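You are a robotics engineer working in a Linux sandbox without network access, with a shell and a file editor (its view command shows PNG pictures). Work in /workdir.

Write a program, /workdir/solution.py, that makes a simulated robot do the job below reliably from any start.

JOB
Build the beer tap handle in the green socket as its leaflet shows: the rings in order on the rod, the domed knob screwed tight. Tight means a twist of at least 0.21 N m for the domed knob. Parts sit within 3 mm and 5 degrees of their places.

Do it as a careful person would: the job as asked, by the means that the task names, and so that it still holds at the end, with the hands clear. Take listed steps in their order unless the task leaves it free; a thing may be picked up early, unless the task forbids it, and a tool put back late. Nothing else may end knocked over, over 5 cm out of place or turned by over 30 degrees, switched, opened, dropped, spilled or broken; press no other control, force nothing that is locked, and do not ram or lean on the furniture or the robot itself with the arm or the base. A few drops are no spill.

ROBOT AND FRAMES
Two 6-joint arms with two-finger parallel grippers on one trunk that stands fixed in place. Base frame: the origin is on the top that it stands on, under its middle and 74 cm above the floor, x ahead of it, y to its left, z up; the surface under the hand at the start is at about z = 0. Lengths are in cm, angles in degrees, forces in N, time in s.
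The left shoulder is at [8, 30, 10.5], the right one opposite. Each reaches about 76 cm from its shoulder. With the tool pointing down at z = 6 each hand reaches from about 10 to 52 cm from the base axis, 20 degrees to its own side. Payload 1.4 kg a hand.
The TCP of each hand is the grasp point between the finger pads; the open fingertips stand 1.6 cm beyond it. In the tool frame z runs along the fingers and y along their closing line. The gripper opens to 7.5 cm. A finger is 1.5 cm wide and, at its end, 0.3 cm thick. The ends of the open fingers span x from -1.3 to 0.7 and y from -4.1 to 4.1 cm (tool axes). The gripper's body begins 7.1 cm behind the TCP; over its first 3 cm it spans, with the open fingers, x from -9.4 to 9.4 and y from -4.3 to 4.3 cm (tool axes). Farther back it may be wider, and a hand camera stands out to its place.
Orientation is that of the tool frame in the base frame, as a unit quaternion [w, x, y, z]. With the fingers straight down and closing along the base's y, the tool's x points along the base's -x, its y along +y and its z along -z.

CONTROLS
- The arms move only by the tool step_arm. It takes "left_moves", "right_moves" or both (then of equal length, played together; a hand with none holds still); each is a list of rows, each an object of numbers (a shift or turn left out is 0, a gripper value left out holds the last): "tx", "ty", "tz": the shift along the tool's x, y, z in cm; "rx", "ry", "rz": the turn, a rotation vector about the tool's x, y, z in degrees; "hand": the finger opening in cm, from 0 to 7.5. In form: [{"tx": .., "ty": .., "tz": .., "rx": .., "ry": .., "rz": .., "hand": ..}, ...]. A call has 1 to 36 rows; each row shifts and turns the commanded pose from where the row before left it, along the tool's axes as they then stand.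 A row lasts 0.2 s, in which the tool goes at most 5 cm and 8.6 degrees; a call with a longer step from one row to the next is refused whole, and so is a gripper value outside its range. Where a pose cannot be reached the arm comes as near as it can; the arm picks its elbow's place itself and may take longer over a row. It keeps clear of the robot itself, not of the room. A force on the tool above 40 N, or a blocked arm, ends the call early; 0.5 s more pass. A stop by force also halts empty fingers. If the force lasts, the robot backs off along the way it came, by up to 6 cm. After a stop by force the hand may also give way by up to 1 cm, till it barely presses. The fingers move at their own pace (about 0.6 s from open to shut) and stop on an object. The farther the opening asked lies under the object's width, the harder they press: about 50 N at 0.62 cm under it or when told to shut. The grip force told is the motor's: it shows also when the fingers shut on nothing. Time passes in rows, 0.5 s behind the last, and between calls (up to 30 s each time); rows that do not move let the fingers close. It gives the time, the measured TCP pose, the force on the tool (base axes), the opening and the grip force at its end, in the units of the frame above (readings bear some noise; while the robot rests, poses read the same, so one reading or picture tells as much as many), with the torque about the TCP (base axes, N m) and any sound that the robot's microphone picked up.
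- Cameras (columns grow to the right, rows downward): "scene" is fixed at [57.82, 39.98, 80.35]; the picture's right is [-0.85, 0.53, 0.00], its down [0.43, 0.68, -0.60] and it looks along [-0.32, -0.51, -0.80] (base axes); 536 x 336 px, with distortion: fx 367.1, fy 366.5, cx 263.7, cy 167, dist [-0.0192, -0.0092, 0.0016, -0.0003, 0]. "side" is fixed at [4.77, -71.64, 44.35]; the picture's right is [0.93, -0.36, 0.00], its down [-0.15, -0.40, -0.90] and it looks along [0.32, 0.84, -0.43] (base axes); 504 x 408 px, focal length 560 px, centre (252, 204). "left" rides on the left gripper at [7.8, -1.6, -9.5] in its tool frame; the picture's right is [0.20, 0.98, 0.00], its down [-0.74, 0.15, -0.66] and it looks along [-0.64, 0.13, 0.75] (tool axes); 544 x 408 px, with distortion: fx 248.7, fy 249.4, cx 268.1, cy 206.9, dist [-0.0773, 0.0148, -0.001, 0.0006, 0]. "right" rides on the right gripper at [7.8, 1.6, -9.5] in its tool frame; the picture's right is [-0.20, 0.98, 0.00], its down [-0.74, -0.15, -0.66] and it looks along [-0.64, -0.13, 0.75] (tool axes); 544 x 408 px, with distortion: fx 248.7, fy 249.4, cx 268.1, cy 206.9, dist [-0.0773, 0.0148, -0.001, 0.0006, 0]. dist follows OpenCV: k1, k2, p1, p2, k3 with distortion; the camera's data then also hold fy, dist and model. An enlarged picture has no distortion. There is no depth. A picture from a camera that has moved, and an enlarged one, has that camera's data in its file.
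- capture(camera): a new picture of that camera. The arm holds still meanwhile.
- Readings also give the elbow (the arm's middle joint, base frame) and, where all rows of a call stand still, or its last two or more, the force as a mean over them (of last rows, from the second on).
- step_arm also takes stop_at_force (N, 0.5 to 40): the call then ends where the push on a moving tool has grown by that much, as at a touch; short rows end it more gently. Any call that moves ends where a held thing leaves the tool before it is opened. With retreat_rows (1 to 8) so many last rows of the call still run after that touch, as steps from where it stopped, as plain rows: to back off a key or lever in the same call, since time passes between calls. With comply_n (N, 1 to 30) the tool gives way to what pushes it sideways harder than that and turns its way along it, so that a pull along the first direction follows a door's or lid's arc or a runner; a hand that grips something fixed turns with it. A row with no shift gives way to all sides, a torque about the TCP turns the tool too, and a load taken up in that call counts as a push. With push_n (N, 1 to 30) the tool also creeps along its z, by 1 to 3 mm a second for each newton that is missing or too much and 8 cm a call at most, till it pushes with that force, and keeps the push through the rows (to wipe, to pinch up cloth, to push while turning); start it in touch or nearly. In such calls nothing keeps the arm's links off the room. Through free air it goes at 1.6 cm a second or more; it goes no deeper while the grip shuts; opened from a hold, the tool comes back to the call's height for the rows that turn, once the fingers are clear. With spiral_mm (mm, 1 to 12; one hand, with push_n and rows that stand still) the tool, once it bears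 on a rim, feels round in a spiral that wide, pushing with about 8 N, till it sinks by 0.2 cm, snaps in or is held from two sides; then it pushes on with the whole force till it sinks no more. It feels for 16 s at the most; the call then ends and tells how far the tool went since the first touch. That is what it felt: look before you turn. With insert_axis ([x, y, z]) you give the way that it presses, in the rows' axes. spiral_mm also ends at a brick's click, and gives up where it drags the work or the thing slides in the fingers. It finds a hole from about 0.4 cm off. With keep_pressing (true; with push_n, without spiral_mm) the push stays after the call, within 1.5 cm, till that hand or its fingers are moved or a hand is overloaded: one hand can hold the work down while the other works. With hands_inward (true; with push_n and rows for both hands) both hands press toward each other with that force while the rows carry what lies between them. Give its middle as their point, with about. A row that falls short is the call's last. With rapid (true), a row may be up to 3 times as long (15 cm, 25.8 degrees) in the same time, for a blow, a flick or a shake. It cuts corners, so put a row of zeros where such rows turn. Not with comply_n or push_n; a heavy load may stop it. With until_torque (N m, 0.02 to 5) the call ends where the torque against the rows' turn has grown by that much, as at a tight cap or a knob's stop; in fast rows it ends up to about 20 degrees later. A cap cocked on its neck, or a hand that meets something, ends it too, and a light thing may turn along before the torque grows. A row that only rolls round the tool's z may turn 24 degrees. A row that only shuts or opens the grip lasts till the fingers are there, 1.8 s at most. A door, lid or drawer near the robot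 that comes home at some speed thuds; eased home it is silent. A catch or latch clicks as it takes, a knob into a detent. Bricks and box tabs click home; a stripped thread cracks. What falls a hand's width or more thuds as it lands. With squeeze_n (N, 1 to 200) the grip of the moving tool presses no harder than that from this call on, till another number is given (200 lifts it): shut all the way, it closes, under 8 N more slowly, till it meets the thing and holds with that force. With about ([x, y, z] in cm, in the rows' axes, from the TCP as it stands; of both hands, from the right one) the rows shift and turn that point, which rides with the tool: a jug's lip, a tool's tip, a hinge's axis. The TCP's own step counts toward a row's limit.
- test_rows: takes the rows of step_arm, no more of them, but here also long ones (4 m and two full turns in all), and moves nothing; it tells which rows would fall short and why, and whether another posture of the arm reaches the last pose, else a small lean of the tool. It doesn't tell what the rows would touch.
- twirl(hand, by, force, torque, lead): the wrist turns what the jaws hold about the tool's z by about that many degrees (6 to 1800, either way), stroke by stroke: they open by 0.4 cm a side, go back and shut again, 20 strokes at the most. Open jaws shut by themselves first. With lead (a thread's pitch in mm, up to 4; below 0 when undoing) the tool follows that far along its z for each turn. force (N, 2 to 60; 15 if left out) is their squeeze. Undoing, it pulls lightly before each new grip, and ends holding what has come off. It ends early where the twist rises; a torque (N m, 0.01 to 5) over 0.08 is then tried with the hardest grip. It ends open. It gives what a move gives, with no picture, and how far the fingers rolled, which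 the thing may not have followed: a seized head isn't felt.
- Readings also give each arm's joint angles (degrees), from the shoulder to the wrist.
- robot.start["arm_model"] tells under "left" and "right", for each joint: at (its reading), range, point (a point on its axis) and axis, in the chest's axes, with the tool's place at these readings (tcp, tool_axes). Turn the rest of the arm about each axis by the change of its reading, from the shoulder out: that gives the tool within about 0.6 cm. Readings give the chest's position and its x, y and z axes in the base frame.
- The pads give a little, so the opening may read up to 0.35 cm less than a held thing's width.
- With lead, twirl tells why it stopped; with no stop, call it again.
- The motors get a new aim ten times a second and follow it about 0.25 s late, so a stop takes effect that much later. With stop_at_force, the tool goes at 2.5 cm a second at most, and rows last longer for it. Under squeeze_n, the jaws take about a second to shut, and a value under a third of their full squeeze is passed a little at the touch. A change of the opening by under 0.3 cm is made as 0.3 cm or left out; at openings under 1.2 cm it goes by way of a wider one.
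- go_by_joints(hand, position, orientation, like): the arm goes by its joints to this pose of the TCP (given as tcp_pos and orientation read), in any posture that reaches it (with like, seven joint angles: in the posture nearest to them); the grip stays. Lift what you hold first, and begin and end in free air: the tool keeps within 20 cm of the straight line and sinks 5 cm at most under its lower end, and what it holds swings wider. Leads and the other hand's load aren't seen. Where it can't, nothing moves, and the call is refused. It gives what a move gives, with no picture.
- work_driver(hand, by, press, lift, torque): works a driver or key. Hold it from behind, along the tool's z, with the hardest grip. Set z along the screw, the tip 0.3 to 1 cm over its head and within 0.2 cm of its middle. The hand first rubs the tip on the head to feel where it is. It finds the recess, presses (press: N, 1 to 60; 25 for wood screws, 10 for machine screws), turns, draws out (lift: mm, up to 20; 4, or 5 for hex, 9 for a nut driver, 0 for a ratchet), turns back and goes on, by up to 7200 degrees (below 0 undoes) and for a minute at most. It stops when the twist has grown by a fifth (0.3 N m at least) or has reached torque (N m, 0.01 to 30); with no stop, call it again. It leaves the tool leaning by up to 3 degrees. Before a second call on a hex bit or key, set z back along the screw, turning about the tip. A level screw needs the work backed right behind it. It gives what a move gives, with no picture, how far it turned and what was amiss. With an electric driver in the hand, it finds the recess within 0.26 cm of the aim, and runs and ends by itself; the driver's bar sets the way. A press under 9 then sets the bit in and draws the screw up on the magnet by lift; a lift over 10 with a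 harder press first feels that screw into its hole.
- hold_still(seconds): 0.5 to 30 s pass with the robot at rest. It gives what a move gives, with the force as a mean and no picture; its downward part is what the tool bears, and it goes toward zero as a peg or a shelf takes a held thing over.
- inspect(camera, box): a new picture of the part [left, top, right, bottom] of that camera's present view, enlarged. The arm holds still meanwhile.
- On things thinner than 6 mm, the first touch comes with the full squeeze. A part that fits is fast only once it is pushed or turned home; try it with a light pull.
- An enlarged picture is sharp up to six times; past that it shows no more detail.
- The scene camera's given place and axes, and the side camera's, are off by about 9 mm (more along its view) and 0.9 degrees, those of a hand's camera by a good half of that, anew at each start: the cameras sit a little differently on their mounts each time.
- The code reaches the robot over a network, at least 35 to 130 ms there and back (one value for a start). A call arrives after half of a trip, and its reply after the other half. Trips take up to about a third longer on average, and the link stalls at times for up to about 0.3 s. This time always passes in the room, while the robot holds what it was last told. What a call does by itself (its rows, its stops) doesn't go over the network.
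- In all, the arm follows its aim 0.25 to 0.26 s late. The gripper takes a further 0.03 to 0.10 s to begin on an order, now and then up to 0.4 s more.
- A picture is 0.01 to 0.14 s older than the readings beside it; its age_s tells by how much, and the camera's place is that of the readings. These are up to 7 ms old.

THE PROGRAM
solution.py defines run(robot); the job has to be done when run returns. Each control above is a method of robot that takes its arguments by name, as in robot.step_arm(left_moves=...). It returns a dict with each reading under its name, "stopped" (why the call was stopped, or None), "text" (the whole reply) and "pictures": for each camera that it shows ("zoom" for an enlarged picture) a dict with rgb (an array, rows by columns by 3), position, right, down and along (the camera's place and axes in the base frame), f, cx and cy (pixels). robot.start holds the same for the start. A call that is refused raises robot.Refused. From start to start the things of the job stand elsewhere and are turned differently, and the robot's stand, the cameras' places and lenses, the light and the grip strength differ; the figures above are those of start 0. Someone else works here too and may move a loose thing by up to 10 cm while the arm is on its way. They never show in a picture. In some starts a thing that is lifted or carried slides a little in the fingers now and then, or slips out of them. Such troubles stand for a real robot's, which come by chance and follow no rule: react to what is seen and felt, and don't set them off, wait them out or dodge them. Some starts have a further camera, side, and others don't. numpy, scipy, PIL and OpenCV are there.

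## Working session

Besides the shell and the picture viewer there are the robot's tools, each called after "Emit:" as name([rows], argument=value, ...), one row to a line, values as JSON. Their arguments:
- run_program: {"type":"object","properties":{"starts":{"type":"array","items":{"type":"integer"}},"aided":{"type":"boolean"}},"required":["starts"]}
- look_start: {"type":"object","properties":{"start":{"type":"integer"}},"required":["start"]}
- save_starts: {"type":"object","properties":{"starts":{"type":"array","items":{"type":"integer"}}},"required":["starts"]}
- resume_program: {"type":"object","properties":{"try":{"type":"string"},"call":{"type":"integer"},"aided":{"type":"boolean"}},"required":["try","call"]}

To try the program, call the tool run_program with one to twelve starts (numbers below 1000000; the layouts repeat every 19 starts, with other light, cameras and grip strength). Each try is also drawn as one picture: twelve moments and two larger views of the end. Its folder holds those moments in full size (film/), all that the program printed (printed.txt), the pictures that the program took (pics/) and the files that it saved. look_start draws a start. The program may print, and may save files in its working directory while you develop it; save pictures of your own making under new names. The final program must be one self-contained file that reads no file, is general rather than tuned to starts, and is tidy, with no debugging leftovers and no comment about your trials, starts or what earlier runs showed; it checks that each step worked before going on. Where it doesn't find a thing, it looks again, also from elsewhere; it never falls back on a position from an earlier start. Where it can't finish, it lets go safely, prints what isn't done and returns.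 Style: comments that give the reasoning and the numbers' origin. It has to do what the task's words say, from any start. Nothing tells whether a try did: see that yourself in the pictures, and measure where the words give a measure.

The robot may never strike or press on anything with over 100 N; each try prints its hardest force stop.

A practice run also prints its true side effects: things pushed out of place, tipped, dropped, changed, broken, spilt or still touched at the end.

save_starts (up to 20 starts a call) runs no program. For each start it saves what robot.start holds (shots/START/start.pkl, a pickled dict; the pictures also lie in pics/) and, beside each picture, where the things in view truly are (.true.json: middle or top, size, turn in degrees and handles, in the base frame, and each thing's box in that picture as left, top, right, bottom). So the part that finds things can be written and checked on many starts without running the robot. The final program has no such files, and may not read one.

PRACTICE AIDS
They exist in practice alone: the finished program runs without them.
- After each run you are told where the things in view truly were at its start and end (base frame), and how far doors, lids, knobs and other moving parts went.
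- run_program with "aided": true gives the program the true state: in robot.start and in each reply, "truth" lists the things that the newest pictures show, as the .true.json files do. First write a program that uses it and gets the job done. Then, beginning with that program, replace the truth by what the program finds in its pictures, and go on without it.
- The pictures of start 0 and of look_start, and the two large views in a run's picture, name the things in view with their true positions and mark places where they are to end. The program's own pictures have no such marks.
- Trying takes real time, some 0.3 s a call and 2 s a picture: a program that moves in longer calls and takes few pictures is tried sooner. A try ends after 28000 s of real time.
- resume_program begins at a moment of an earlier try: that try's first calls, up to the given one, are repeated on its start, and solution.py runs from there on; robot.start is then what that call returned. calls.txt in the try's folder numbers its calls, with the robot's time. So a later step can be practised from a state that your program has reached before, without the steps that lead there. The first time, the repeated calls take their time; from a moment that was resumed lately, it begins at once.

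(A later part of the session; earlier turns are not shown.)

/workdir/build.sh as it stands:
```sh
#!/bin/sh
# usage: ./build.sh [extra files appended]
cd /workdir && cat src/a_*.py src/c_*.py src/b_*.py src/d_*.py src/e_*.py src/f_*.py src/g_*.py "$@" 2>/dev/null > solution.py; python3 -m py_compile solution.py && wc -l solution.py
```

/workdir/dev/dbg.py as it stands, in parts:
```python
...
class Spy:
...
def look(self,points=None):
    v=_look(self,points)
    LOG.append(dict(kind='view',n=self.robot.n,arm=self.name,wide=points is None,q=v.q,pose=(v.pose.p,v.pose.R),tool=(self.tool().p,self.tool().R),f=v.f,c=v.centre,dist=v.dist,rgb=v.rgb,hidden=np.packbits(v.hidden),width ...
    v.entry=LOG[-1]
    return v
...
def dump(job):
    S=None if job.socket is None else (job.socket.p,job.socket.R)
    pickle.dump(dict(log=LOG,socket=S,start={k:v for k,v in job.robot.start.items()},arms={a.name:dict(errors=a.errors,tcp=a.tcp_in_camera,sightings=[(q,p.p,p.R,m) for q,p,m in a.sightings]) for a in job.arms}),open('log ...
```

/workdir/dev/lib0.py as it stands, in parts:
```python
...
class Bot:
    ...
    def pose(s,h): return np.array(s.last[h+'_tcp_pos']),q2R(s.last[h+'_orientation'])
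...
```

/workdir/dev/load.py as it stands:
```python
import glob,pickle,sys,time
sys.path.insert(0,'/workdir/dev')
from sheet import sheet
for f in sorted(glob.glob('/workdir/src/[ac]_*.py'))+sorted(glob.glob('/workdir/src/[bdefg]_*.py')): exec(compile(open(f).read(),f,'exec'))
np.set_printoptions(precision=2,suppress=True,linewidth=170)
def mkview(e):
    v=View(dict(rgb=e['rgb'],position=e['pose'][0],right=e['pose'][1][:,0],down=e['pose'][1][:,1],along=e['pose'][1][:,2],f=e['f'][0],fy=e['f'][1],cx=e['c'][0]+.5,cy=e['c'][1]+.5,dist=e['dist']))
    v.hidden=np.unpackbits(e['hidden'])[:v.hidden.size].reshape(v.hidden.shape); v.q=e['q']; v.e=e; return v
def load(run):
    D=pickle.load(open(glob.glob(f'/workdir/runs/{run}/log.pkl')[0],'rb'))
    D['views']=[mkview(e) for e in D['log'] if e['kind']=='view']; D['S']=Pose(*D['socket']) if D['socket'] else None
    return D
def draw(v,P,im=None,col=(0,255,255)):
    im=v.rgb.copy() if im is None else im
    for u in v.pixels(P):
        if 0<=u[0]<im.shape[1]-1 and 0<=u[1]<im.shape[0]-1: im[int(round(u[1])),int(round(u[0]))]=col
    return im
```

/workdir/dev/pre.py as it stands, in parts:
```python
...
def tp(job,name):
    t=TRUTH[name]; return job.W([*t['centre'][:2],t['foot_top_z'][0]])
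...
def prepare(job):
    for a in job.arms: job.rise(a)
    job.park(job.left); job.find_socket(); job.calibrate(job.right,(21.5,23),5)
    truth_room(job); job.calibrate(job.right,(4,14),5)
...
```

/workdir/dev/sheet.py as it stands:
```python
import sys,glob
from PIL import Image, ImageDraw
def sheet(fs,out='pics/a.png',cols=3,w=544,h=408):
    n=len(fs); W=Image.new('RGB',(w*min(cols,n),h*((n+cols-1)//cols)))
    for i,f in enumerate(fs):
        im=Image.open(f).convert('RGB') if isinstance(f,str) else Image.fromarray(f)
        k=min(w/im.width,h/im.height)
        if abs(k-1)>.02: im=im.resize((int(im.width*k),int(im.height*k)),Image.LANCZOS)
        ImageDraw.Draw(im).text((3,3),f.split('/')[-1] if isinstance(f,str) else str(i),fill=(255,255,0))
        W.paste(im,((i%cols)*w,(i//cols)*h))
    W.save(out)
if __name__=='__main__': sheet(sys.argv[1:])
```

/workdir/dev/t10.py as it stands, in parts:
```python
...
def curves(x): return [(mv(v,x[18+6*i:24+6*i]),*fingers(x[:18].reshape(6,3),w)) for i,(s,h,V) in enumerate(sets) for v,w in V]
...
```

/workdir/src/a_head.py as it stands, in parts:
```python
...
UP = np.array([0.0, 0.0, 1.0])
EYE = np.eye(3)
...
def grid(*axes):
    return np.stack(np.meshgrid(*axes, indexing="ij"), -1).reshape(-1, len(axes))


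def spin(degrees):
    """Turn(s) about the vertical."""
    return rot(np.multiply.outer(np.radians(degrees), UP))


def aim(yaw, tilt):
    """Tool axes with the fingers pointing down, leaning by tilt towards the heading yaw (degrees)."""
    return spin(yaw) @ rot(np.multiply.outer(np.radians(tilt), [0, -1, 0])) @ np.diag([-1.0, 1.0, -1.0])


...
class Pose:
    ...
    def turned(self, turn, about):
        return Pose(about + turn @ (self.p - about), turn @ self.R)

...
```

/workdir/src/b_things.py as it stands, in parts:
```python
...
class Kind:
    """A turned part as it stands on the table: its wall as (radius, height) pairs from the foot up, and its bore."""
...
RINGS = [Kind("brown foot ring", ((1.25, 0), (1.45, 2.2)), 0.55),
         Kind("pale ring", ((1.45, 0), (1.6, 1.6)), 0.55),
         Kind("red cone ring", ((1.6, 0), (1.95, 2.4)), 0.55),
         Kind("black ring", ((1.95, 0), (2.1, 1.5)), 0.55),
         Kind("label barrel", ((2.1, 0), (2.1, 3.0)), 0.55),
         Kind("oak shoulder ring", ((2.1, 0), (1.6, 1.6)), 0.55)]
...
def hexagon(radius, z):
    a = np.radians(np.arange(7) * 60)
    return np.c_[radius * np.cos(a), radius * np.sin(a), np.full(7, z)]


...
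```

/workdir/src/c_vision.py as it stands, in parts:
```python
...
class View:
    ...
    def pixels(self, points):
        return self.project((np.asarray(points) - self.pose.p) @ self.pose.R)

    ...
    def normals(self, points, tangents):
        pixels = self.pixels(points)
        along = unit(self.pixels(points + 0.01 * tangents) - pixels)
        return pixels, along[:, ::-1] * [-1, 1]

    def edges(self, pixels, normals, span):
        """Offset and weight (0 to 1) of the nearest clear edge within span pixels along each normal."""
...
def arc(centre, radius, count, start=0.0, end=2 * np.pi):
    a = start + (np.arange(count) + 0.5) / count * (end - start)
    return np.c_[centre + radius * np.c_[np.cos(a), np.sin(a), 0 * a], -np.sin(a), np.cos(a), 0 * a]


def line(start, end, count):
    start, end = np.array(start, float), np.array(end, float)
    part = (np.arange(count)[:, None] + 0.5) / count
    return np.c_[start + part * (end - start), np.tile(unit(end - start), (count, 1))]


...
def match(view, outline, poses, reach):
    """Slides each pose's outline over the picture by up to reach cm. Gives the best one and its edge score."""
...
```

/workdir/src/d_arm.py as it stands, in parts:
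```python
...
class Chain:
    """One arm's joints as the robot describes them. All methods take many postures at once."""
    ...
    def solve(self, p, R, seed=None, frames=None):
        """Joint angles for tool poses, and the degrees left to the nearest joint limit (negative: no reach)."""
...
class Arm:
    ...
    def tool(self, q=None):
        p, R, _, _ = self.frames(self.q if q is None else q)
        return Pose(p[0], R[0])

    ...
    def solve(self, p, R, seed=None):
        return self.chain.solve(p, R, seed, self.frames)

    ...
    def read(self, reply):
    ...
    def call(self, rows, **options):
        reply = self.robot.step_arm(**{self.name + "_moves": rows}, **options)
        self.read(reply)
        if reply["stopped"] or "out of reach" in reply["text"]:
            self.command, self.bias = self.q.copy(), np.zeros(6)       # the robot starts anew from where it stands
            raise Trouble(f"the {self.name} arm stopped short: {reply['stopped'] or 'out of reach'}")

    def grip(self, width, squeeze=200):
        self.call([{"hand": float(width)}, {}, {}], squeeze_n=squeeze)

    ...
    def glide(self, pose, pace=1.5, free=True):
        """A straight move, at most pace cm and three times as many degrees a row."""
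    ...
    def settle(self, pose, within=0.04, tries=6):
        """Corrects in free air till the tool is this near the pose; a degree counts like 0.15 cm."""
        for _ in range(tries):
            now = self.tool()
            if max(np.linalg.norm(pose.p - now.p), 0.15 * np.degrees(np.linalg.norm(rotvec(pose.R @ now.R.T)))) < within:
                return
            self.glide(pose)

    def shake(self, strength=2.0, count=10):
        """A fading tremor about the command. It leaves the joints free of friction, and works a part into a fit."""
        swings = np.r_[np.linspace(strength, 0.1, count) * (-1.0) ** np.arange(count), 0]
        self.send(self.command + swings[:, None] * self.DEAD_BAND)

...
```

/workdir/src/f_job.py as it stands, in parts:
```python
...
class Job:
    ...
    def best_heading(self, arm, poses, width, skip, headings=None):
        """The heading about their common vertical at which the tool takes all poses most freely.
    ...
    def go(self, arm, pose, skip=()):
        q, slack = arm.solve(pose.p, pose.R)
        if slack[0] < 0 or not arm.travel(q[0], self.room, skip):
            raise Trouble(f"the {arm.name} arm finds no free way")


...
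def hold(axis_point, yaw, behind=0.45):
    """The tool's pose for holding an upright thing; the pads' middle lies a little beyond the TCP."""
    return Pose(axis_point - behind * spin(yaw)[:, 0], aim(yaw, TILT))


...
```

View /workdir/pics/a.png

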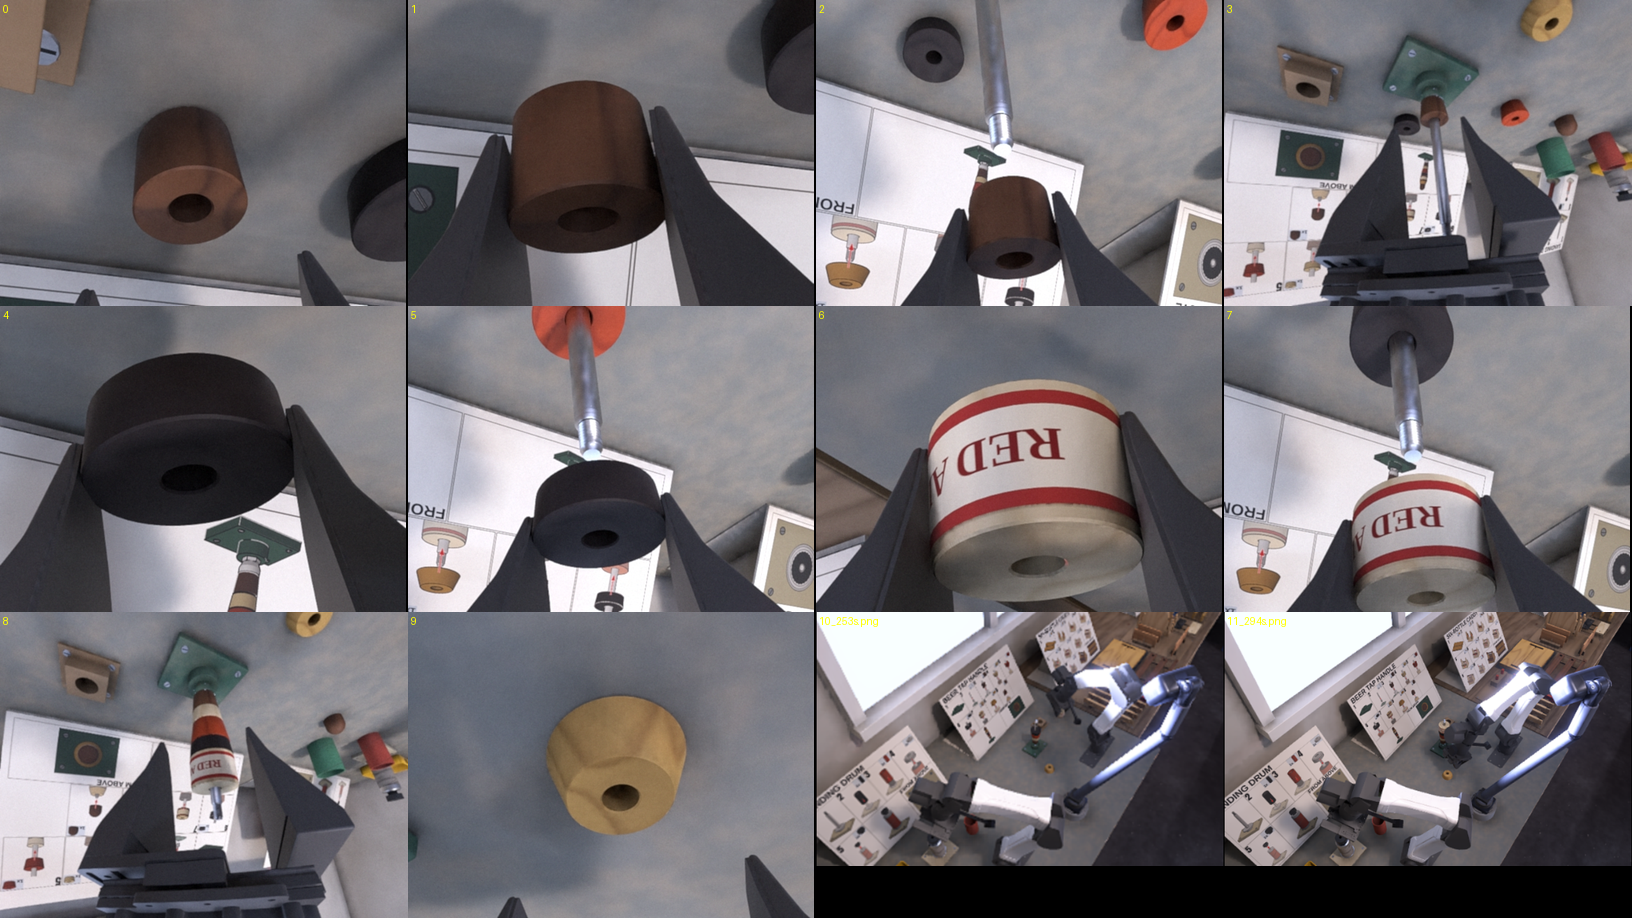

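```bash
cd /workdir && cat >> dev/load.py <<'EOF'
def pfit(curves,x0,sig,spans=(10,8,6,4,3,2,2)):
    x=np.array(x0,float); xp=x.copy(); sig=np.array(sig,float)
    pix=lambda x:np.vstack([v.pixels(r[:,:3]) for v,r in curves(x)])
    for span in spans:
        N=[];G=[];W=[]
        for v,r in curves(x):
            uv,n=v.normals(r[:,:3],r[:,3:]); g,w=v.edges(uv,n,span); N.append(n);G.append(g);W.append(w)
        N=np.vstack(N);G=np.concatenate(G);W=np.concatenate(W); u0=pix(x)
        J=np.array([((pix(x+np.eye(len(x))[i]*1e-5)-u0)*N).sum(1)/1e-5 for i in range(len(x))]).T; d=np.zeros(len(x))
        for it in range(8):
            w=W/(1+((J@d-G)/max(.5,span/4))**2)**2; H=J.T@(J*w[:,None])+np.diag(1/sig**2); d=np.linalg.solve(H,J.T@(w*G)-(x-xp)/sig**2)
        x=x+d
    return x,np.mean((np.abs(J@d-G)<1)&(W>.2)),np.sqrt(np.diag(np.linalg.inv(H)))
def world(D):
    rod=[t for t in D['start']['truth'] if t['name']=='core rod'][0]
    S0=(np.round((np.array(rod['centre'])-[3,3,0])/5)*5+[3-5.5,3+12,0])*[1,1,0]
    return D['S']@Pose(-S0,EYE)
EOF
cat > dev/m1.py <<'EOF'
exec(open('/workdir/dev/load.py').read())
D=load('010_start7'); W=world(D); ims=[]
def cone(eye,c,r0,r1,h,b):
    e=eye-c; az=np.arctan2(e[1],e[0]); d=np.hypot(*e[:2]); k=(r1-r0)/h; half=np.arccos(np.clip((r0+k*e[2])/d,-1,1))
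    L=[arc(c+h*UP,r1,60,az,az+2*np.pi),arc(c+h*UP,b,30,az,az+2*np.pi),arc(c,r0,30,az-half,az+half)]
    for a in(az-half,az+half): u=np.array([np.cos(a),np.sin(a),0]); L.append(line(c+r0*u,c+r1*u+h*UP,8))
    return np.vstack(L)
for k in RINGS:
    v=[v for v in D['views'] if v.e['note']=='hover '+k.name][-1]; t=v.e['truth'][k.name]; c=W(t['centre'])*[1,1,0]
    r0,r1=k.wall[0][0],k.wall[1][0]
    if 'oak' in k.name: r1=1.42
    p,_=match(v,Kind('',((r0,0),(r1,k.height)),.6).outline,[Pose(c,EYE)],1)
    cv=lambda x:[(v,cone(v.pose.p,x[:3],*x[3:]))]
    x,g,sd=pfit(cv,[*p.p,r0,r1,k.height,.6],[.3,.3,.001,.3,.3,.1,.1],spans=(14,12,10,8,6,4,3,2,2))
    print(k.name,'dpos',x[:3]-c,'r0 %.3f r1 %.3f h %.3f bore %.3f'%tuple(x[3:]),round(g,2)); ims.append(draw(v,cv(x)[0][1][:,:3]))
D=load('009_start7'); V=[v for v in D['views'] if v.e['note']]; S=D['S']
v=V[11]
cv=lambda x:[(v,np.vstack([arc(S.p+[x[0],x[1],x[2]],x[3],80)]))]
print('ferrule',pfit(cv,[0,0,4,1.25],[.1,.1,.3,.001],spans=(14,12,10,8,6,4,3,2,2)))
for i,(dy,z) in zip((6,7,8),((0,3.5),(-20,3.4),(10,3.5))):
    v=V[i]
    x,g,_=pfit(cv,[0,0,z+3,1.25],[.1,.1,.3,.001],spans=(14,12,10,8,6,4,3,2,2))
    def hx(y):
        c=Pose(S.p+[y[0],y[1],y[2]],spin(y[3])@S.R); H=c(hexagon(y[4],0)); e=v.pose.p
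        return [(v,np.vstack([line(a,b,20) for a,b in zip(H[:-1],H[1:]) if (e-(a+b)/2)@(((a+b)/2-c.p))>0]))]
    y,g2,sd=pfit(hx,[x[0],x[1],x[2]-3,dy+20,1.05],[.03,.005,.3,10,.1],spans=(14,12,10,8,6,4,3,2,2)); print(x,g,y,g2,sd); ims.append(draw(v,np.vstack([hx(y)[0][1],cv(x)[0][1]])[:,:3]))
sheet(ims[:1]+ims[4:])
EOF
python3 dev/m1.py
```

```text
brown foot ring dpos [0.04 0.1  0.  ] r0 1.249 r1 1.458 h 2.121 bore 0.544 0.97
pale ring dpos [ 0.03 -0.13 -0.14] r0 1.458 r1 1.623 h 1.534 bore 0.538 0.94
red cone ring dpos [ 0.02 -0.   -0.04] r0 1.594 r1 1.951 h 2.316 bore 0.539 0.99
black ring dpos [0.1  0.04 0.04] r0 1.951 r1 2.103 h 1.412 bore 0.539 0.94
label barrel dpos [ 0.07 -0.03 -0.  ] r0 2.097 r1 2.110 h 2.918 bore 0.534 0.9
oak shoulder ring dpos [-0.01 -0.08 -0.13] r0 2.111 r1 1.603 h 1.517 bore 0.532 0.79
ferrule (array([-0.19,  0.08,  4.12,  1.25]), np.float64(0.85), array([0.02, 0.01, 0.03, 0.  ]))
[-0.16 -0.    6.62  1.25] 0.8625 [-0.16 -0.01  3.77 20.78  1.11] 0.85 [0.03 0.   0.05 0.49 0.01]
[-0.21  0.01  6.55  1.25] 0.8375 [-0.23  0.    3.72  0.45  1.1 ] 0.8833333333333333 [0.02 0.   0.03 0.58 0.01]
[-0.15 -0.08  6.58  1.25] 0.8625 [-0.14 -0.08  3.72 30.83  1.11] 0.9 [0.02 0.   0.03 0.5  0.01]
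```

View /workdir/pics/a.png

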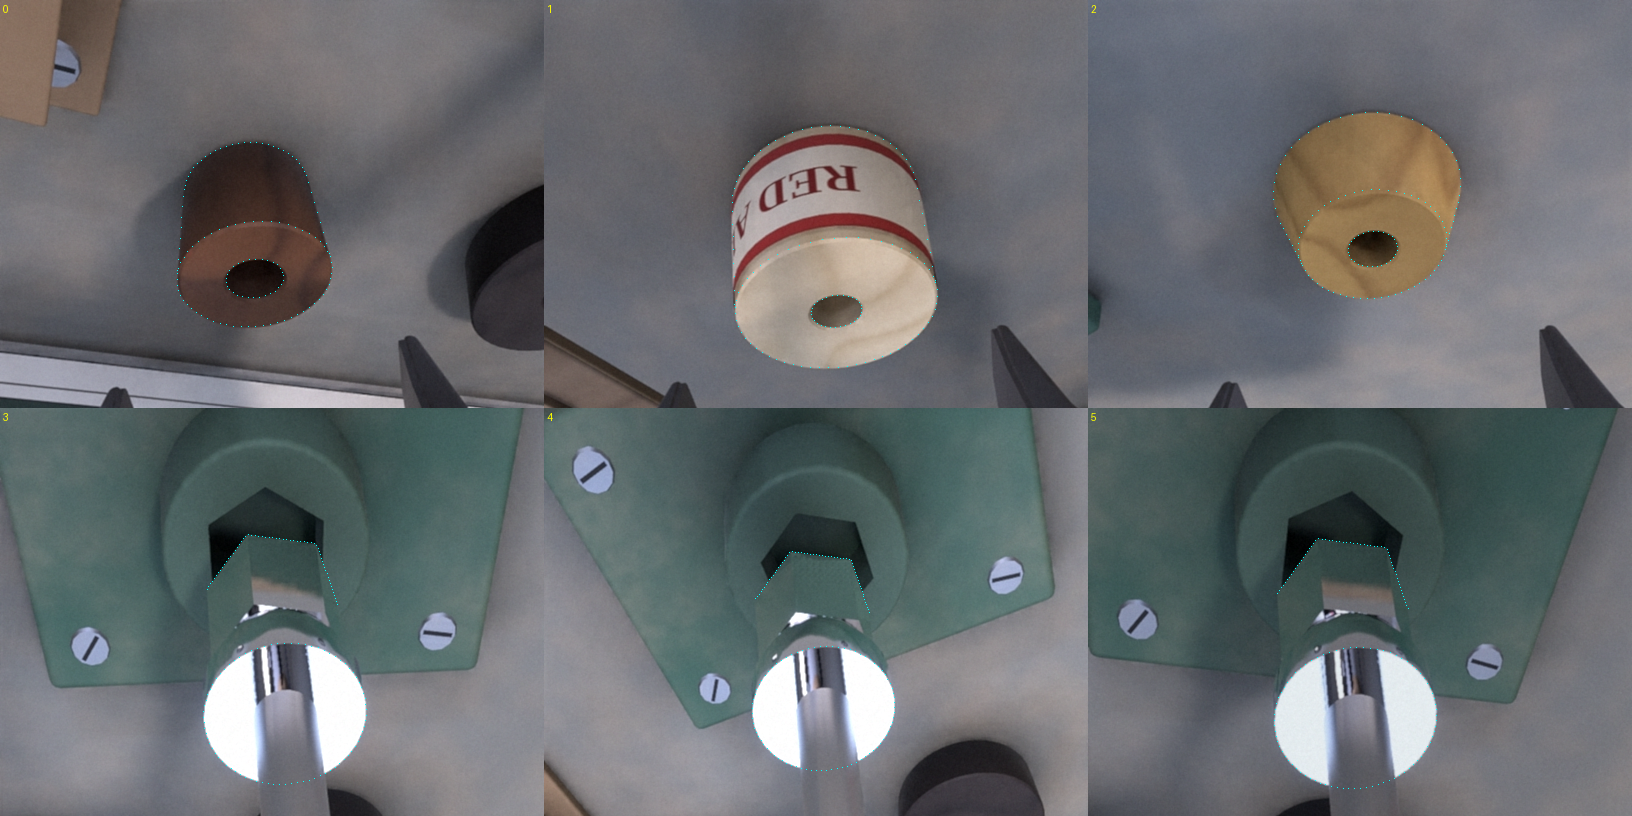

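```bash
cd /workdir
cat > dev/exp8.py <<'EOF'
def run(robot):
    job=Job(Spy(robot)); a=job.right; k=RINGS[5]
    try:
        prepare(job)
        for sq,z,beh in[(5,1.9,.45),(5,1.75,.3),(10,1.9,.3),(15,1.9,.3),(25,1.9,.3),(5,1.9,0)]:
            at=tp(job,k.name)*[1,1,0]+z*UP; w=2*k.radius+1.2; job.room.posts[k.name]=(*at[:2],2.1,1.6)
            yaw,m=job.best_heading(a,lambda h:[hold(at+.7*UP,h),hold(at+4*UP,h)],w,[k.name])
            H=lambda d:hold(at+d*UP,yaw,beh)
            a.grip(w); job.go(a,H(4)); a.glide(H(.6),1); a.glide(H(0)); a.settle(H(0),.06,5)
            def rel(txt):
                a.look(a.tool().p+grid([-2.5,2.5],[-2.5,2.5],[-2,1])); t=TRUTH[k.name]; T=a.tool()
                print('  ',txt,'w',a.width,'ff',a.reply['right_finger_force'],'F',a.force,'rel',(job.W(t['centre'])-T.p)@spin(yaw),'tilt',t['tilt'],'toolz',round(T.p[2],2))
            print(sq,z,beh); NOTE[0]=f'oak {sq}'
            try: a.grip(0,sq); a.call([{}]*5)
            except Trouble as e: print(e)
            rel('grip'); a.glide(H(3),1); rel('lift'); a.shake(); a.call([{}]*36); a.call([{}]*36); rel('wait')
            a.glide(H(.15),1); a.grip(w); a.glide(H(4)); a.look()
    finally:
        dump(job); print('cpu',time.process_time())
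EOF
./build.sh dev/dbg.py dev/pre.py dev/exp8.py
```

```text
894 solution.py
```

Emit:
run_program(starts=[7], aided=true)

```text
start 7: the program crashed; ended at 61 s after 48 calls; force stops 0; side effects: none; picture: runs/011_start7/film.png
truly, at the start (base frame, cm): core rod middle [33.0, -27.0, 8.6], turned -70.0 degrees; brown foot ring middle [37.2, -20.9, 1.1], turned -54.0 degrees; pale ring middle [15.4, -16.3, 0.8], turned -11.0 degrees; red cone ring middle [26.8, -1.0, 1.2], turned -152.0 degrees; black ring middle [36.6, -13.7, 0.8], turned 67.0 degrees; label barrel middle [29.3, -37.4, 1.5], turned -164.0 degrees; oak shoulder ring middle [16.6, -9.4, 0.8], turned 98.0 degrees; domed knob middle [24.8, 11.5, 1.6], turned -158.0 degrees; wide green sleeve middle [31.5, 19.0, 3.8], turned 90.0 degrees; black thumb nut middle [27.5, 41.0, 12.5], turned -90.0 degrees; leaflet middle [51.9, 41.0, 13.3], turned -90.0 degrees; clamp washer middle [27.5, 41.0, 10.7], turned 90.0 degrees; red sleeve middle [24.5, 28.0, 3.8], turned 90.0 degrees; worn sleeve middle [27.5, 41.0, 6.2], turned 90.0 degrees; leaflet middle [52.4, -16.0, 13.3], turned -88.0 degrees; pale slat middle [11.9, -50.6, 2.3], turned 0.0 degrees
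truly, at the end (base frame, cm): core rod middle [33.0, -27.0, 8.6], turned -70.0 degrees; brown foot ring middle [37.2, -20.9, 1.1], turned -54.0 degrees; pale ring middle [15.4, -16.3, 0.8], turned -11.0 degrees; red cone ring middle [26.8, -1.0, 1.2], turned -152.0 degrees; black ring middle [37.8, -6.6, 0.8], turned 66.0 degrees; label barrel middle [29.3, -37.4, 1.5], turned -164.0 degrees; oak shoulder ring middle [16.7, -8.8, 0.8], turned 93.0 degrees; domed knob middle [24.8, 11.5, 1.6], turned -158.0 degrees; black thumb nut middle [27.5, 41.0, 12.5], turned -90.0 degrees; clamp washer middle [27.5, 41.0, 10.7], turned 90.0 degrees; worn sleeve middle [27.5, 41.0, 6.2], turned 90.0 degrees; red sleeve middle [24.5, 28.0, 3.8], turned 90.0 degrees; wide green sleeve middle [31.5, 19.0, 3.8], turned 90.0 degrees; leaflet middle [51.9, 41.0, 13.3], turned -90.0 degrees; leaflet middle [52.4, -16.0, 13.3], turned -88.0 degrees; pale slat middle [11.9, -50.6, 2.3], turned 0.0 degrees
5 1.9 0.45
   grip w 3.6 ff 7.3 F [-1.2 -1.8  3.1] rel [ 0.99  0.1  -1.07] tilt 0 toolz 1.87
cpu 2.358818158
Traceback (most recent call last):
  File "solution.py", line 891, in run
    rel('grip'); a.glide(H(3),1); rel('lift'); a.shake(); a.call([{}]*36); a.call([{}]*36); rel('wait')
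                 ~~~~~~~^^^^^^^^
  File "solution.py", line 544, in glide
    self.follow(postures, free)
    ~~~~~~~~~~~^^^^^^^^^^^^^^^^
  File "solution.py", line 530, in follow
    self.send(np.array(commands))
    ~~~~~~~~~^^^^^^^^^^^^^^^^^^^^
  File "solution.py", line 510, in send
    self.call(rows, **options)
    ~~~~~~~~~^^^^^^^^^^^^^^^^^
  File "solution.py", line 518, in call
    raise Trouble(f"the {self.name} arm stopped short: {reply['stopped'] or 'out of reach'}")
<run_path>.Trouble: the right arm stopped short: stopped in row 3 (right hand): the held thing left the tool; the commanded pose is now the measured one
```

```bash
cd /workdir && head -14 runs/011_start7/printed.txt
```

```text
5 1.9 0.45
   grip w 3.6 ff 7.3 F [-1.2 -1.8  3.1] rel [ 0.99  0.1  -1.07] tilt 0 toolz 1.87
cpu 2.358818158
Traceback (most recent call last):
  File "solution.py", line 891, in run
    rel('grip'); a.glide(H(3),1); rel('lift'); a.shake(); a.call([{}]*36); a.call([{}]*36); rel('wait')
                 ~~~~~~~^^^^^^^^
  File "solution.py", line 544, in glide
    self.follow(postures, free)
    ~~~~~~~~~~~^^^^^^^^^^^^^^^^
```

```bash
cd /workdir && cat > dev/exp8.py <<'EOF'
def run(robot):
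    job=Job(Spy(robot)); a=job.right; k=RINGS[5]
    try:
        prepare(job)
        for tilt,sq,tip,beh in[(0,10,.2,.2),(0,200,.2,.2),(0,10,-.15,.2),(0,200,-.15,.2),(25,10,-.15,.3),(25,10,-.15,.7),(25,10,.15,.1),(25,10,.15,1.2),(12,10,.1,.5),(12,25,-.15,.5),(25,30,-.3,.45)]:
            z=tip+1.6*np.cos(np.radians(tilt))+.45*np.sin(np.radians(tilt))
            at=tp(job,k.name)*[1,1,0]+z*UP; w=2*k.radius+1.2; job.room.posts[k.name]=(*at[:2],2.1,1.6)
            yaw,m=job.best_heading(a,lambda h:[hold(at+.7*UP,h),hold(at+4*UP,h)],w,[k.name])
            H=lambda d:Pose(hold(at+d*UP,yaw,beh).p,aim(yaw,tilt))
            a.grip(w); job.go(a,H(4)); a.glide(H(.6),1); a.settle(H(.6),.06,5); a.glide(H(0),free=False); a.glide(H(0),free=False)
            def rel(txt):
                a.look(a.tool().p+grid([-2.5,2.5],[-2.5,2.5],[-2,1])); t=TRUTH[k.name]; T=a.tool()
                print(f'{txt} w{a.width} ff{a.reply["right_finger_force"]} Fz{a.force[2]}',((job.W(t['centre'])-T.p)@spin(yaw))[::2],'t',t['tilt'],'dz',round(T.p[2]-z+tip,2),end=' | ')
            print('\n',(tilt,sq,tip,beh),end=' '); NOTE[0]=f'oak {tilt} {sq}'
            try:
                rel('pre'); a.grip(0,sq); a.call([{}]*5)
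                rel('grip'); a.glide(H(2),1); rel('lift'); a.shake(); a.call([{}]*36); a.call([{}]*36); rel('wait')
                a.glide(H(.3),1)
            except Trouble as e: print(str(e)[45:90],end='')
            a.grip(w); a.glide(H(4)); a.look()
    finally:
        dump(job); print('cpu',time.process_time())
EOF
./build.sh dev/dbg.py dev/pre.py dev/exp8.py
```

```text
897 solution.py
```

Emit:
run_program(starts=[2], aided=true)

```text
start 2: the program ran to its end; ended at 325 s after 247 calls; force stops 0; side effects: none; picture: runs/012_start2/film.png
truly, at the start (base frame, cm): core rod middle [38.0, -22.0, 8.6], turned -70.0 degrees; brown foot ring middle [20.4, -12.1, 1.1], turned 127.0 degrees; pale ring middle [28.6, -25.6, 0.8], turned 122.0 degrees; red cone ring middle [35.9, 11.0, 1.2], turned 153.0 degrees; black ring middle [20.7, -20.1, 0.8], turned 113.0 degrees; label barrel middle [41.9, -6.7, 1.5], turned -32.0 degrees; oak shoulder ring middle [18.9, 1.1, 0.8], turned -123.0 degrees; domed knob middle [31.2, 3.0, 1.6], turned -37.0 degrees; wide green sleeve middle [36.5, 24.0, 3.8], turned 90.0 degrees; red sleeve middle [29.5, 33.0, 3.8], turned 90.0 degrees; black thumb nut middle [32.5, 46.0, 12.5], turned -90.0 degrees; clamp washer middle [32.5, 46.0, 10.7], turned 90.0 degrees; worn sleeve middle [32.5, 46.0, 6.2], turned 90.0 degrees; leaflet middle [56.9, 46.0, 13.3], turned -90.0 degrees; pale slat middle [16.9, -45.5, 2.3], turned 0.0 degrees; handle peg middle [34.0, -58.3, 3.2], turned -90.0 degrees
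truly, at the end (base frame, cm): core rod middle [38.0, -22.0, 8.6], turned -70.0 degrees; brown foot ring middle [20.4, -12.1, 1.1], turned 127.0 degrees; pale ring middle [28.6, -25.6, 0.8], turned 122.0 degrees; red cone ring middle [35.9, 11.0, 1.2], turned 153.0 degrees; black ring middle [20.7, -20.1, 0.8], turned 113.0 degrees; label barrel middle [41.9, -6.7, 1.5], turned -32.0 degrees; oak shoulder ring middle [20.1, 3.9, 0.8], turned -121.0 degrees; domed knob middle [31.2, 3.0, 1.6], turned -37.0 degrees; black thumb nut middle [32.5, 46.0, 12.5], turned -90.0 degrees; clamp washer middle [32.5, 46.0, 10.7], turned 90.0 degrees; red sleeve middle [29.5, 33.0, 3.8], turned 90.0 degrees; worn sleeve middle [32.5, 46.0, 6.2], turned 90.0 degrees; wide green sleeve middle [36.5, 24.0, 3.8], turned 90.0 degrees; leaflet middle [56.9, 46.0, 13.3], turned -90.0 degrees; leaflet middle [57.6, -1.2, 13.3], turned -91.0 degrees

 (0, 10, 0.2, 0.2) pre w5.41 ff0.1 Fz-0.1 [ 0.37 -1.01] t 0 dz 0.21 | grip w3.78 ff9.0 Fz1.4 [ 0.39 -1.07] t 0 dz 0.27 | lift w3.42 ff7.6 Fz-2.7 [ 0.33 -1.6 ] t 3 dz 2.1 | wait w3.42 ff7.6 Fz-0.4 [ 0.33 -1.54] t 3 dz 2.54 | 
 (0, 200, 0.2, 0.2) pre w5.41 ff0.1 Fz-0.2 [ 0.45 -1.06] t 0 dz 0.26 | grip w3.42 ff54.7 Fz2.4 [ 0.41 -1.34] t 0 dz 0.54 |  (right hand): the held thing left the tool; 
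 (0, 10, -0.15, 0.2) pre w5.44 ff0.1 Fz1.1 [ 0.14 -0.81] t 0 dz 0.01 | grip w3.94 ff13.2 Fz0.9 [ 0.22 -0.67] t 0 dz -0.13 | lift w3.94 ff12.9 Fz-2.4 [ 0.14 -0.74] t 1 dz 1.74 | wait w3.94 ff12.5 Fz-1.4 [ 0.09 -0.74] t 0 dz 2.24 | 
 (0, 200, -0.15, 0.2) pre w5.44 ff0.0 Fz0.4 [ 0.37 -0.59] t 0 dz -0.21 | grip w3.9 ff56.9 Fz-0.2 [ 0.42 -0.58] t 0 dz -0.22 | lift w3.9 ff56.1 Fz-1.0 [ 0.39 -0.64] t 0 dz 1.74 | wait w3.9 ff57.0 Fz-0.3 [ 0.39 -0.61] t 1 dz 2.31 | 
 (25, 10, -0.15, 0.3) pre w5.41 ff0.1 Fz1.8 [ 0.36 -0.71] t 0 dz -0.13 | grip w3.9 ff13.1 Fz1.1 [ 0.38 -0.7 ] t 0 dz -0.14 | lift w3.9 ff13.5 Fz-2.0 [ 0.26 -0.78] t 0 dz 1.84 | wait w3.9 ff13.0 Fz0.4 [ 0.27 -0.69] t 0 dz 2.25 | 
 (25, 10, -0.15, 0.7) pre w5.41 ff0.0 Fz1.8 [ 0.6  -0.76] t 0 dz -0.08 | grip w3.94 ff13.4 Fz2.7 [ 0.63 -0.72] t 0 dz -0.12 |  (right hand): the held thing left the tool; 
 (25, 10, 0.15, 0.1) pre w5.38 ff0.1 Fz1.5 [ 0.31 -0.9 ] t 0 dz 0.06 | grip w3.87 ff12.7 Fz2.1 [ 0.38 -0.81] t 0 dz -0.03 | lift w3.84 ff11.4 Fz-1.6 [ 0.33 -0.93] t 0 dz 2.09 | wait w3.84 ff11.3 Fz0.2 [ 0.29 -0.92] t 0 dz 2.58 | 
 (25, 10, 0.15, 1.2) pre w5.44 ff0.2 Fz-0.5 [ 1.31 -0.86] t 0 dz 0.02 |  (right hand): the held thing left the tool; 
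 (12, 10, 0.1, 0.5) pre w5.44 ff0.0 Fz1.0 [ 0.64 -0.8 ] t 0 dz -0.06 | grip w3.9 ff12.1 Fz1.3 [ 0.55 -0.8 ] t 0 dz -0.06 |  (right hand): the held thing left the tool; 
 (12, 25, -0.15, 0.5) pre w5.41 ff0.1 Fz-0.7 [ 0.78 -0.7 ] t 0 dz -0.16 | grip w3.65 ff21.4 Fz1.5 [ 0.93 -0.98] t 0 dz 0.12 |  (right hand): the held thing left the tool; 
 (25, 30, -0.3, 0.45) pre w5.38 ff0.0 Fz3.8 [ 0.58 -0.7 ] t 0 dz -0.14 | grip w3.87 ff27.6 Fz6.1 [ 0.64 -0.72] t 0 dz -0.12 |  (right hand): the held thing left the tool; cpu 3.361594673
```

```bash
cd /workdir
cat > dev/exp9.py <<'EOF'
def run(robot):
    job=Job(Spy(robot)); a=job.right; k=RINGS[5]
    try:
        prepare(job)
        for tilt,beh in((0,.2),(25,.1)):
            z=1.6*np.cos(np.radians(tilt))+.45*np.sin(np.radians(tilt))
            a.look(); at=tp(job,k.name)*[1,1,0]+z*UP; w=5
            yaw,m=job.best_heading(a,lambda h:[hold(at+.7*UP,h),hold(at+4*UP,h)],w,[k.name])
            H=lambda d:Pose(hold(at+d*UP,yaw,beh).p,aim(yaw,tilt))
            a.grip(w); job.go(a,H(4)); a.glide(H(1.2)); print('tilt',tilt)
            for tip in(1.1,.9,.7,.5,.3,.15,0,-.15,-.3,-.5,-.8):
                if tip>.1: a.settle(H(tip),.05,4)
                else: a.glide(H(tip),free=False); a.glide(H(tip),free=False)
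                z0=a.tool().p[2]-z; F=a.force[2]; NOTE[0]=f'oak {tilt} {tip}'
                try: a.grip(0,8); a.call([{}]*3)
                except Trouble as e: print('T',end='')
                a.look(a.tool().p+grid([-2.5,2.5],[-2.5,2.5],[-2,1])); t=TRUTH[k.name]; T=a.tool()
                print(f'tip {z0:.2f}>{T.p[2]-z:.2f} F{F} w{a.width} ff{a.reply["right_finger_force"]} rel %.2f'%((job.W(t['centre'])-T.p)@spin(yaw))[0],end=' | ')
                a.grip(w); at=tp(job,k.name)*[1,1,0]+z*UP
            a.glide(H(4)); print()
        foot=tp(job,'core rod'); at=foot+11*UP
        yaw,m=job.best_heading(a,lambda h:[hold(at,h),hold(at,h,4.5)],4,['core rod'])
        job.go(a,hold(at,yaw,5)); a.grip(4); a.glide(hold(at,yaw)); a.settle(hold(at,yaw),.1); a.grip(0,12); a.call([{}]*3)
        for d in np.arange(.3,2.5,.3):
            a.glide(hold(at-d*UP,yaw),free=False); print('%.2f F%.1f ff%.1f'%(at[2]-a.tool().p[2],a.force[2],a.reply["right_finger_force"]),end=' | ')
        a.grip(4); a.glide(hold(at,yaw,5))
    finally:
        dump(job); print('cpu',time.process_time())
EOF
./build.sh dev/dbg.py dev/pre.py dev/exp9.py; python3 - <<'EOF'
exec(open('/workdir/dev/load.py').read())
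D=load('010_start7'); ch=Chain(D['start'],'right')
for tilt in(0,5,10,15,20,25):
    out=[]
    for r in(19,24,28,32,36,40,43):
        z=np.arange(10,28,.25); q,s=ch.solve(np.c_[6+r+0*z,-30+0*z,z],aim(0,tilt)); out.append(z[s>3].max(initial=0))
    print(tilt,out)
EOF
```

```text
903 solution.py
0 [np.float64(16.25), np.float64(16.5), np.float64(16.0), np.float64(14.75), np.float64(13.0), np.float64(10.0), np.float64(0.0)]
5 [np.float64(18.0), np.float64(18.5), np.float64(18.25), np.float64(17.25), np.float64(15.75), np.float64(13.25), np.float64(10.5)]
10 [np.float64(19.5), np.float64(20.5), np.float64(20.25), np.float64(19.75), np.float64(18.5), np.float64(16.25), np.float64(14.0)]
15 [np.float64(21.25), np.float64(22.5), np.float64(22.5), np.float64(22.25), np.float64(21.0), np.float64(19.25), np.float64(17.25)]
20 [np.float64(23.25), np.float64(24.5), np.float64(24.75), np.float64(24.5), np.float64(23.75), np.float64(22.0), np.float64(20.25)]
25 [np.float64(25.25), np.float64(26.75), np.float64(27.25), np.float64(27.0), np.float64(26.25), np.float64(24.75), np.float64(23.25)]
```

Emit:
run_program(starts=[2], aided=true)

```text
start 2: the program ran to its end; ended at 235 s after 209 calls; force stops 0; side effects: none; picture: runs/013_start2/film.png
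truly, at the start (base frame, cm): core rod middle [38.0, -22.0, 8.6], turned -70.0 degrees; brown foot ring middle [20.4, -12.1, 1.1], turned 127.0 degrees; pale ring middle [28.6, -25.6, 0.8], turned 122.0 degrees; red cone ring middle [35.9, 11.0, 1.2], turned 153.0 degrees; black ring middle [20.7, -20.1, 0.8], turned 113.0 degrees; label barrel middle [41.9, -6.7, 1.5], turned -32.0 degrees; oak shoulder ring middle [18.9, 1.1, 0.8], turned -123.0 degrees; domed knob middle [31.2, 3.0, 1.6], turned -37.0 degrees; wide green sleeve middle [36.5, 24.0, 3.8], turned 90.0 degrees; red sleeve middle [29.5, 33.0, 3.8], turned 90.0 degrees; black thumb nut middle [32.5, 46.0, 12.5], turned -90.0 degrees; clamp washer middle [32.5, 46.0, 10.7], turned 90.0 degrees; worn sleeve middle [32.5, 46.0, 6.2], turned 90.0 degrees; leaflet middle [56.9, 46.0, 13.3], turned -90.0 degrees; pale slat middle [16.9, -45.5, 2.3], turned 0.0 degrees; handle peg middle [34.0, -58.3, 3.2], turned -90.0 degrees
truly, at the end (base frame, cm): core rod middle [37.9, -21.7, 8.6], turned -70.0 degrees; brown foot ring middle [20.4, -12.1, 1.1], turned 127.0 degrees; pale ring middle [28.6, -25.6, 0.8], turned 122.0 degrees; red cone ring middle [35.9, 11.0, 1.2], turned 153.0 degrees; black ring middle [20.7, -20.1, 0.8], turned 113.0 degrees; label barrel middle [41.9, -6.7, 1.5], turned -32.0 degrees; oak shoulder ring middle [18.9, 1.4, 0.8], turned -129.0 degrees; domed knob middle [31.2, 3.0, 1.6], turned -37.0 degrees; black thumb nut middle [32.5, 46.0, 12.5], turned -90.0 degrees; clamp washer middle [32.5, 46.0, 10.7], turned 90.0 degrees; red sleeve middle [29.5, 33.0, 3.8], turned 90.0 degrees; worn sleeve middle [32.5, 46.0, 6.2], turned 90.0 degrees; wide green sleeve middle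 [36.5, 24.0, 3.8], turned 90.0 degrees; pale slat middle [16.9, -45.5, 2.3], turned 0.0 degrees; leaflet middle [57.6, -1.2, 13.3], turned -91.0 degrees; pale slat middle [16.9, -49.8, 2.3], turned 0.0 degrees
tilt 0
tip 1.06>1.23 F0.3 w3.14 ff6.2 rel 0.39 | tip 0.80>0.83 F-0.2 w3.39 ff7.3 rel 0.39 | tip 0.65>0.82 F-0.9 w3.46 ff10.1 rel 0.12 | tip 0.54>0.55 F1.9 w3.58 ff6.6 rel 0.27 | tip 0.31>0.22 F0.1 w3.81 ff6.8 rel 0.18 | tip 0.11>0.16 F-0.8 w3.84 ff6.8 rel 0.33 | tip 0.01>-0.04 F0.7 w3.94 ff5.7 rel 0.29 | tip -0.18>-0.15 F0.0 w4.0 ff7.9 rel 0.32 | tip -0.18>-0.15 F3.2 w4.0 ff7.3 rel 0.34 | tip -0.22>-0.19 F4.7 w4.0 ff7.0 rel 0.28 | tip -0.25>-0.20 F6.4 w4.03 ff6.6 rel 0.20 | 
tilt 25
tip 1.11>1.04 F2.9 w3.26 ff7.0 rel 0.20 | tip 0.84>0.91 F-1.4 w3.33 ff8.0 rel 0.35 | tip 0.67>0.58 F-0.6 w3.52 ff11.8 rel 0.25 | tip 0.34>0.39 F-1.6 w3.71 ff8.8 rel 0.19 | tip 0.30>0.25 F0.4 w3.78 ff4.9 rel 0.22 | tip 0.06>0.09 F-0.7 w3.9 ff6.5 rel 0.26 | tip 0.07>0.00 F2.2 w3.9 ff10.4 rel 0.21 | tip -0.07>-0.08 F3.1 w3.94 ff7.0 rel 0.21 | tip -0.09>-0.10 F4.0 w3.9 ff11.6 rel 0.18 | tip -0.10>-0.11 F6.6 w3.94 ff6.6 rel 0.23 | tip -0.12>-0.14 F7.3 w3.94 ff9.7 rel 0.12 | 
-0.14 F6.7 ff26.0 | -0.13 F6.0 ff26.3 | -0.09 F8.6 ff26.1 | -0.07 F8.8 ff25.8 | -0.05 F9.5 ff25.5 | -0.05 F10.1 ff25.9 | -0.05 F11.3 ff26.2 | 0.02 F9.4 ff25.6 | cpu 2.77838892
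```

```bash
cd /workdir && cat > dev/exp9.py <<'EOF'
def run(robot):
    job=Job(Spy(robot)); a=job.right
    try:
        prepare(job)
        k=RINGS[4]; at=tp(job,k.name)*[1,1,0]+3.6*UP
        yaw,m=job.best_heading(a,lambda h:[hold(at,h),hold(at+3*UP,h)],5.5,[k.name])
        a.grip(5.5); job.go(a,hold(at+3*UP,yaw)); a.glide(hold(at,yaw)); a.settle(hold(at,yaw),.1); a.grip(0,6); a.call([{}]*3)
        for d in np.arange(.4,3.3,.4):
            a.glide(hold(at-d*UP,yaw),free=False); a.shake(1.5,6); print('%.2f F%.1f ff%.1f'%(at[2]-a.tool().p[2],a.force[2],a.reply["right_finger_force"]),end=' | ')
            if at[2]-a.tool().p[2]>1.3: break
        a.grip(5.5); a.glide(hold(at+3*UP,yaw)); k=RINGS[5]
        for tilt,sq,tip,beh in[(25,10,-.25,.1),(25,10,-.25,-.1),(25,10,-.25,-.3),(25,10,-.25,-.5),(25,20,-.25,.1),(25,35,-.25,.1),(25,5,-.25,.1),(25,10,.3,.1),(25,10,.6,.1),(25,20,.3,.1),(25,10,-.25,.3)]:
            z=tip+1.6*np.cos(np.radians(tilt))+.45*np.sin(np.radians(tilt)); a.look()
            at=tp(job,k.name)*[1,1,0]+z*UP; w=2*k.radius+.8; job.room.posts[k.name]=(*at[:2],2.1,1.6)
            yaw,m=job.best_heading(a,lambda h:[hold(at+.7*UP,h),hold(at+4*UP,h)],w,[k.name])
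            H=lambda d:Pose(hold(at+d*UP,yaw,beh).p,aim(yaw,tilt))
            a.grip(w); job.go(a,H(4)); a.glide(H(.6),1); a.settle(H(.6),.06,5); a.glide(H(0),free=False); a.glide(H(0),free=False)
            def rel(txt):
                a.look(a.tool().p+grid([-2.5,2.5],[-2.5,2.5],[-2,1])); t=TRUTH[k.name]; T=a.tool()
                print(f'{txt} w{a.width} ff{a.reply["right_finger_force"]}',((job.W(t['centre'])-T.p)@spin(yaw))[::2],'t',t['tilt'],end=' | ')
            print('\n',(tilt,sq,tip,beh),end=' '); NOTE[0]=f'oak {tilt} {sq}'
            try:
                a.grip(0,sq); a.call([{}]*5)
                rel('grip'); a.glide(H(1.5),1); print('lift',a.width,end=' '); a.shake(2.5); a.glide(H(3).turned(spin(15),at),3); a.glide(H(1.5),3); rel('wait')
                a.glide(H(.5),1)
            except Trouble as e: print('LOST',end='')
            a.grip(w); a.glide(H(4))
    finally:
        dump(job); print('cpu',time.process_time())
EOF
./build.sh dev/dbg.py dev/pre.py dev/exp9.py
```

```text
904 solution.py
```

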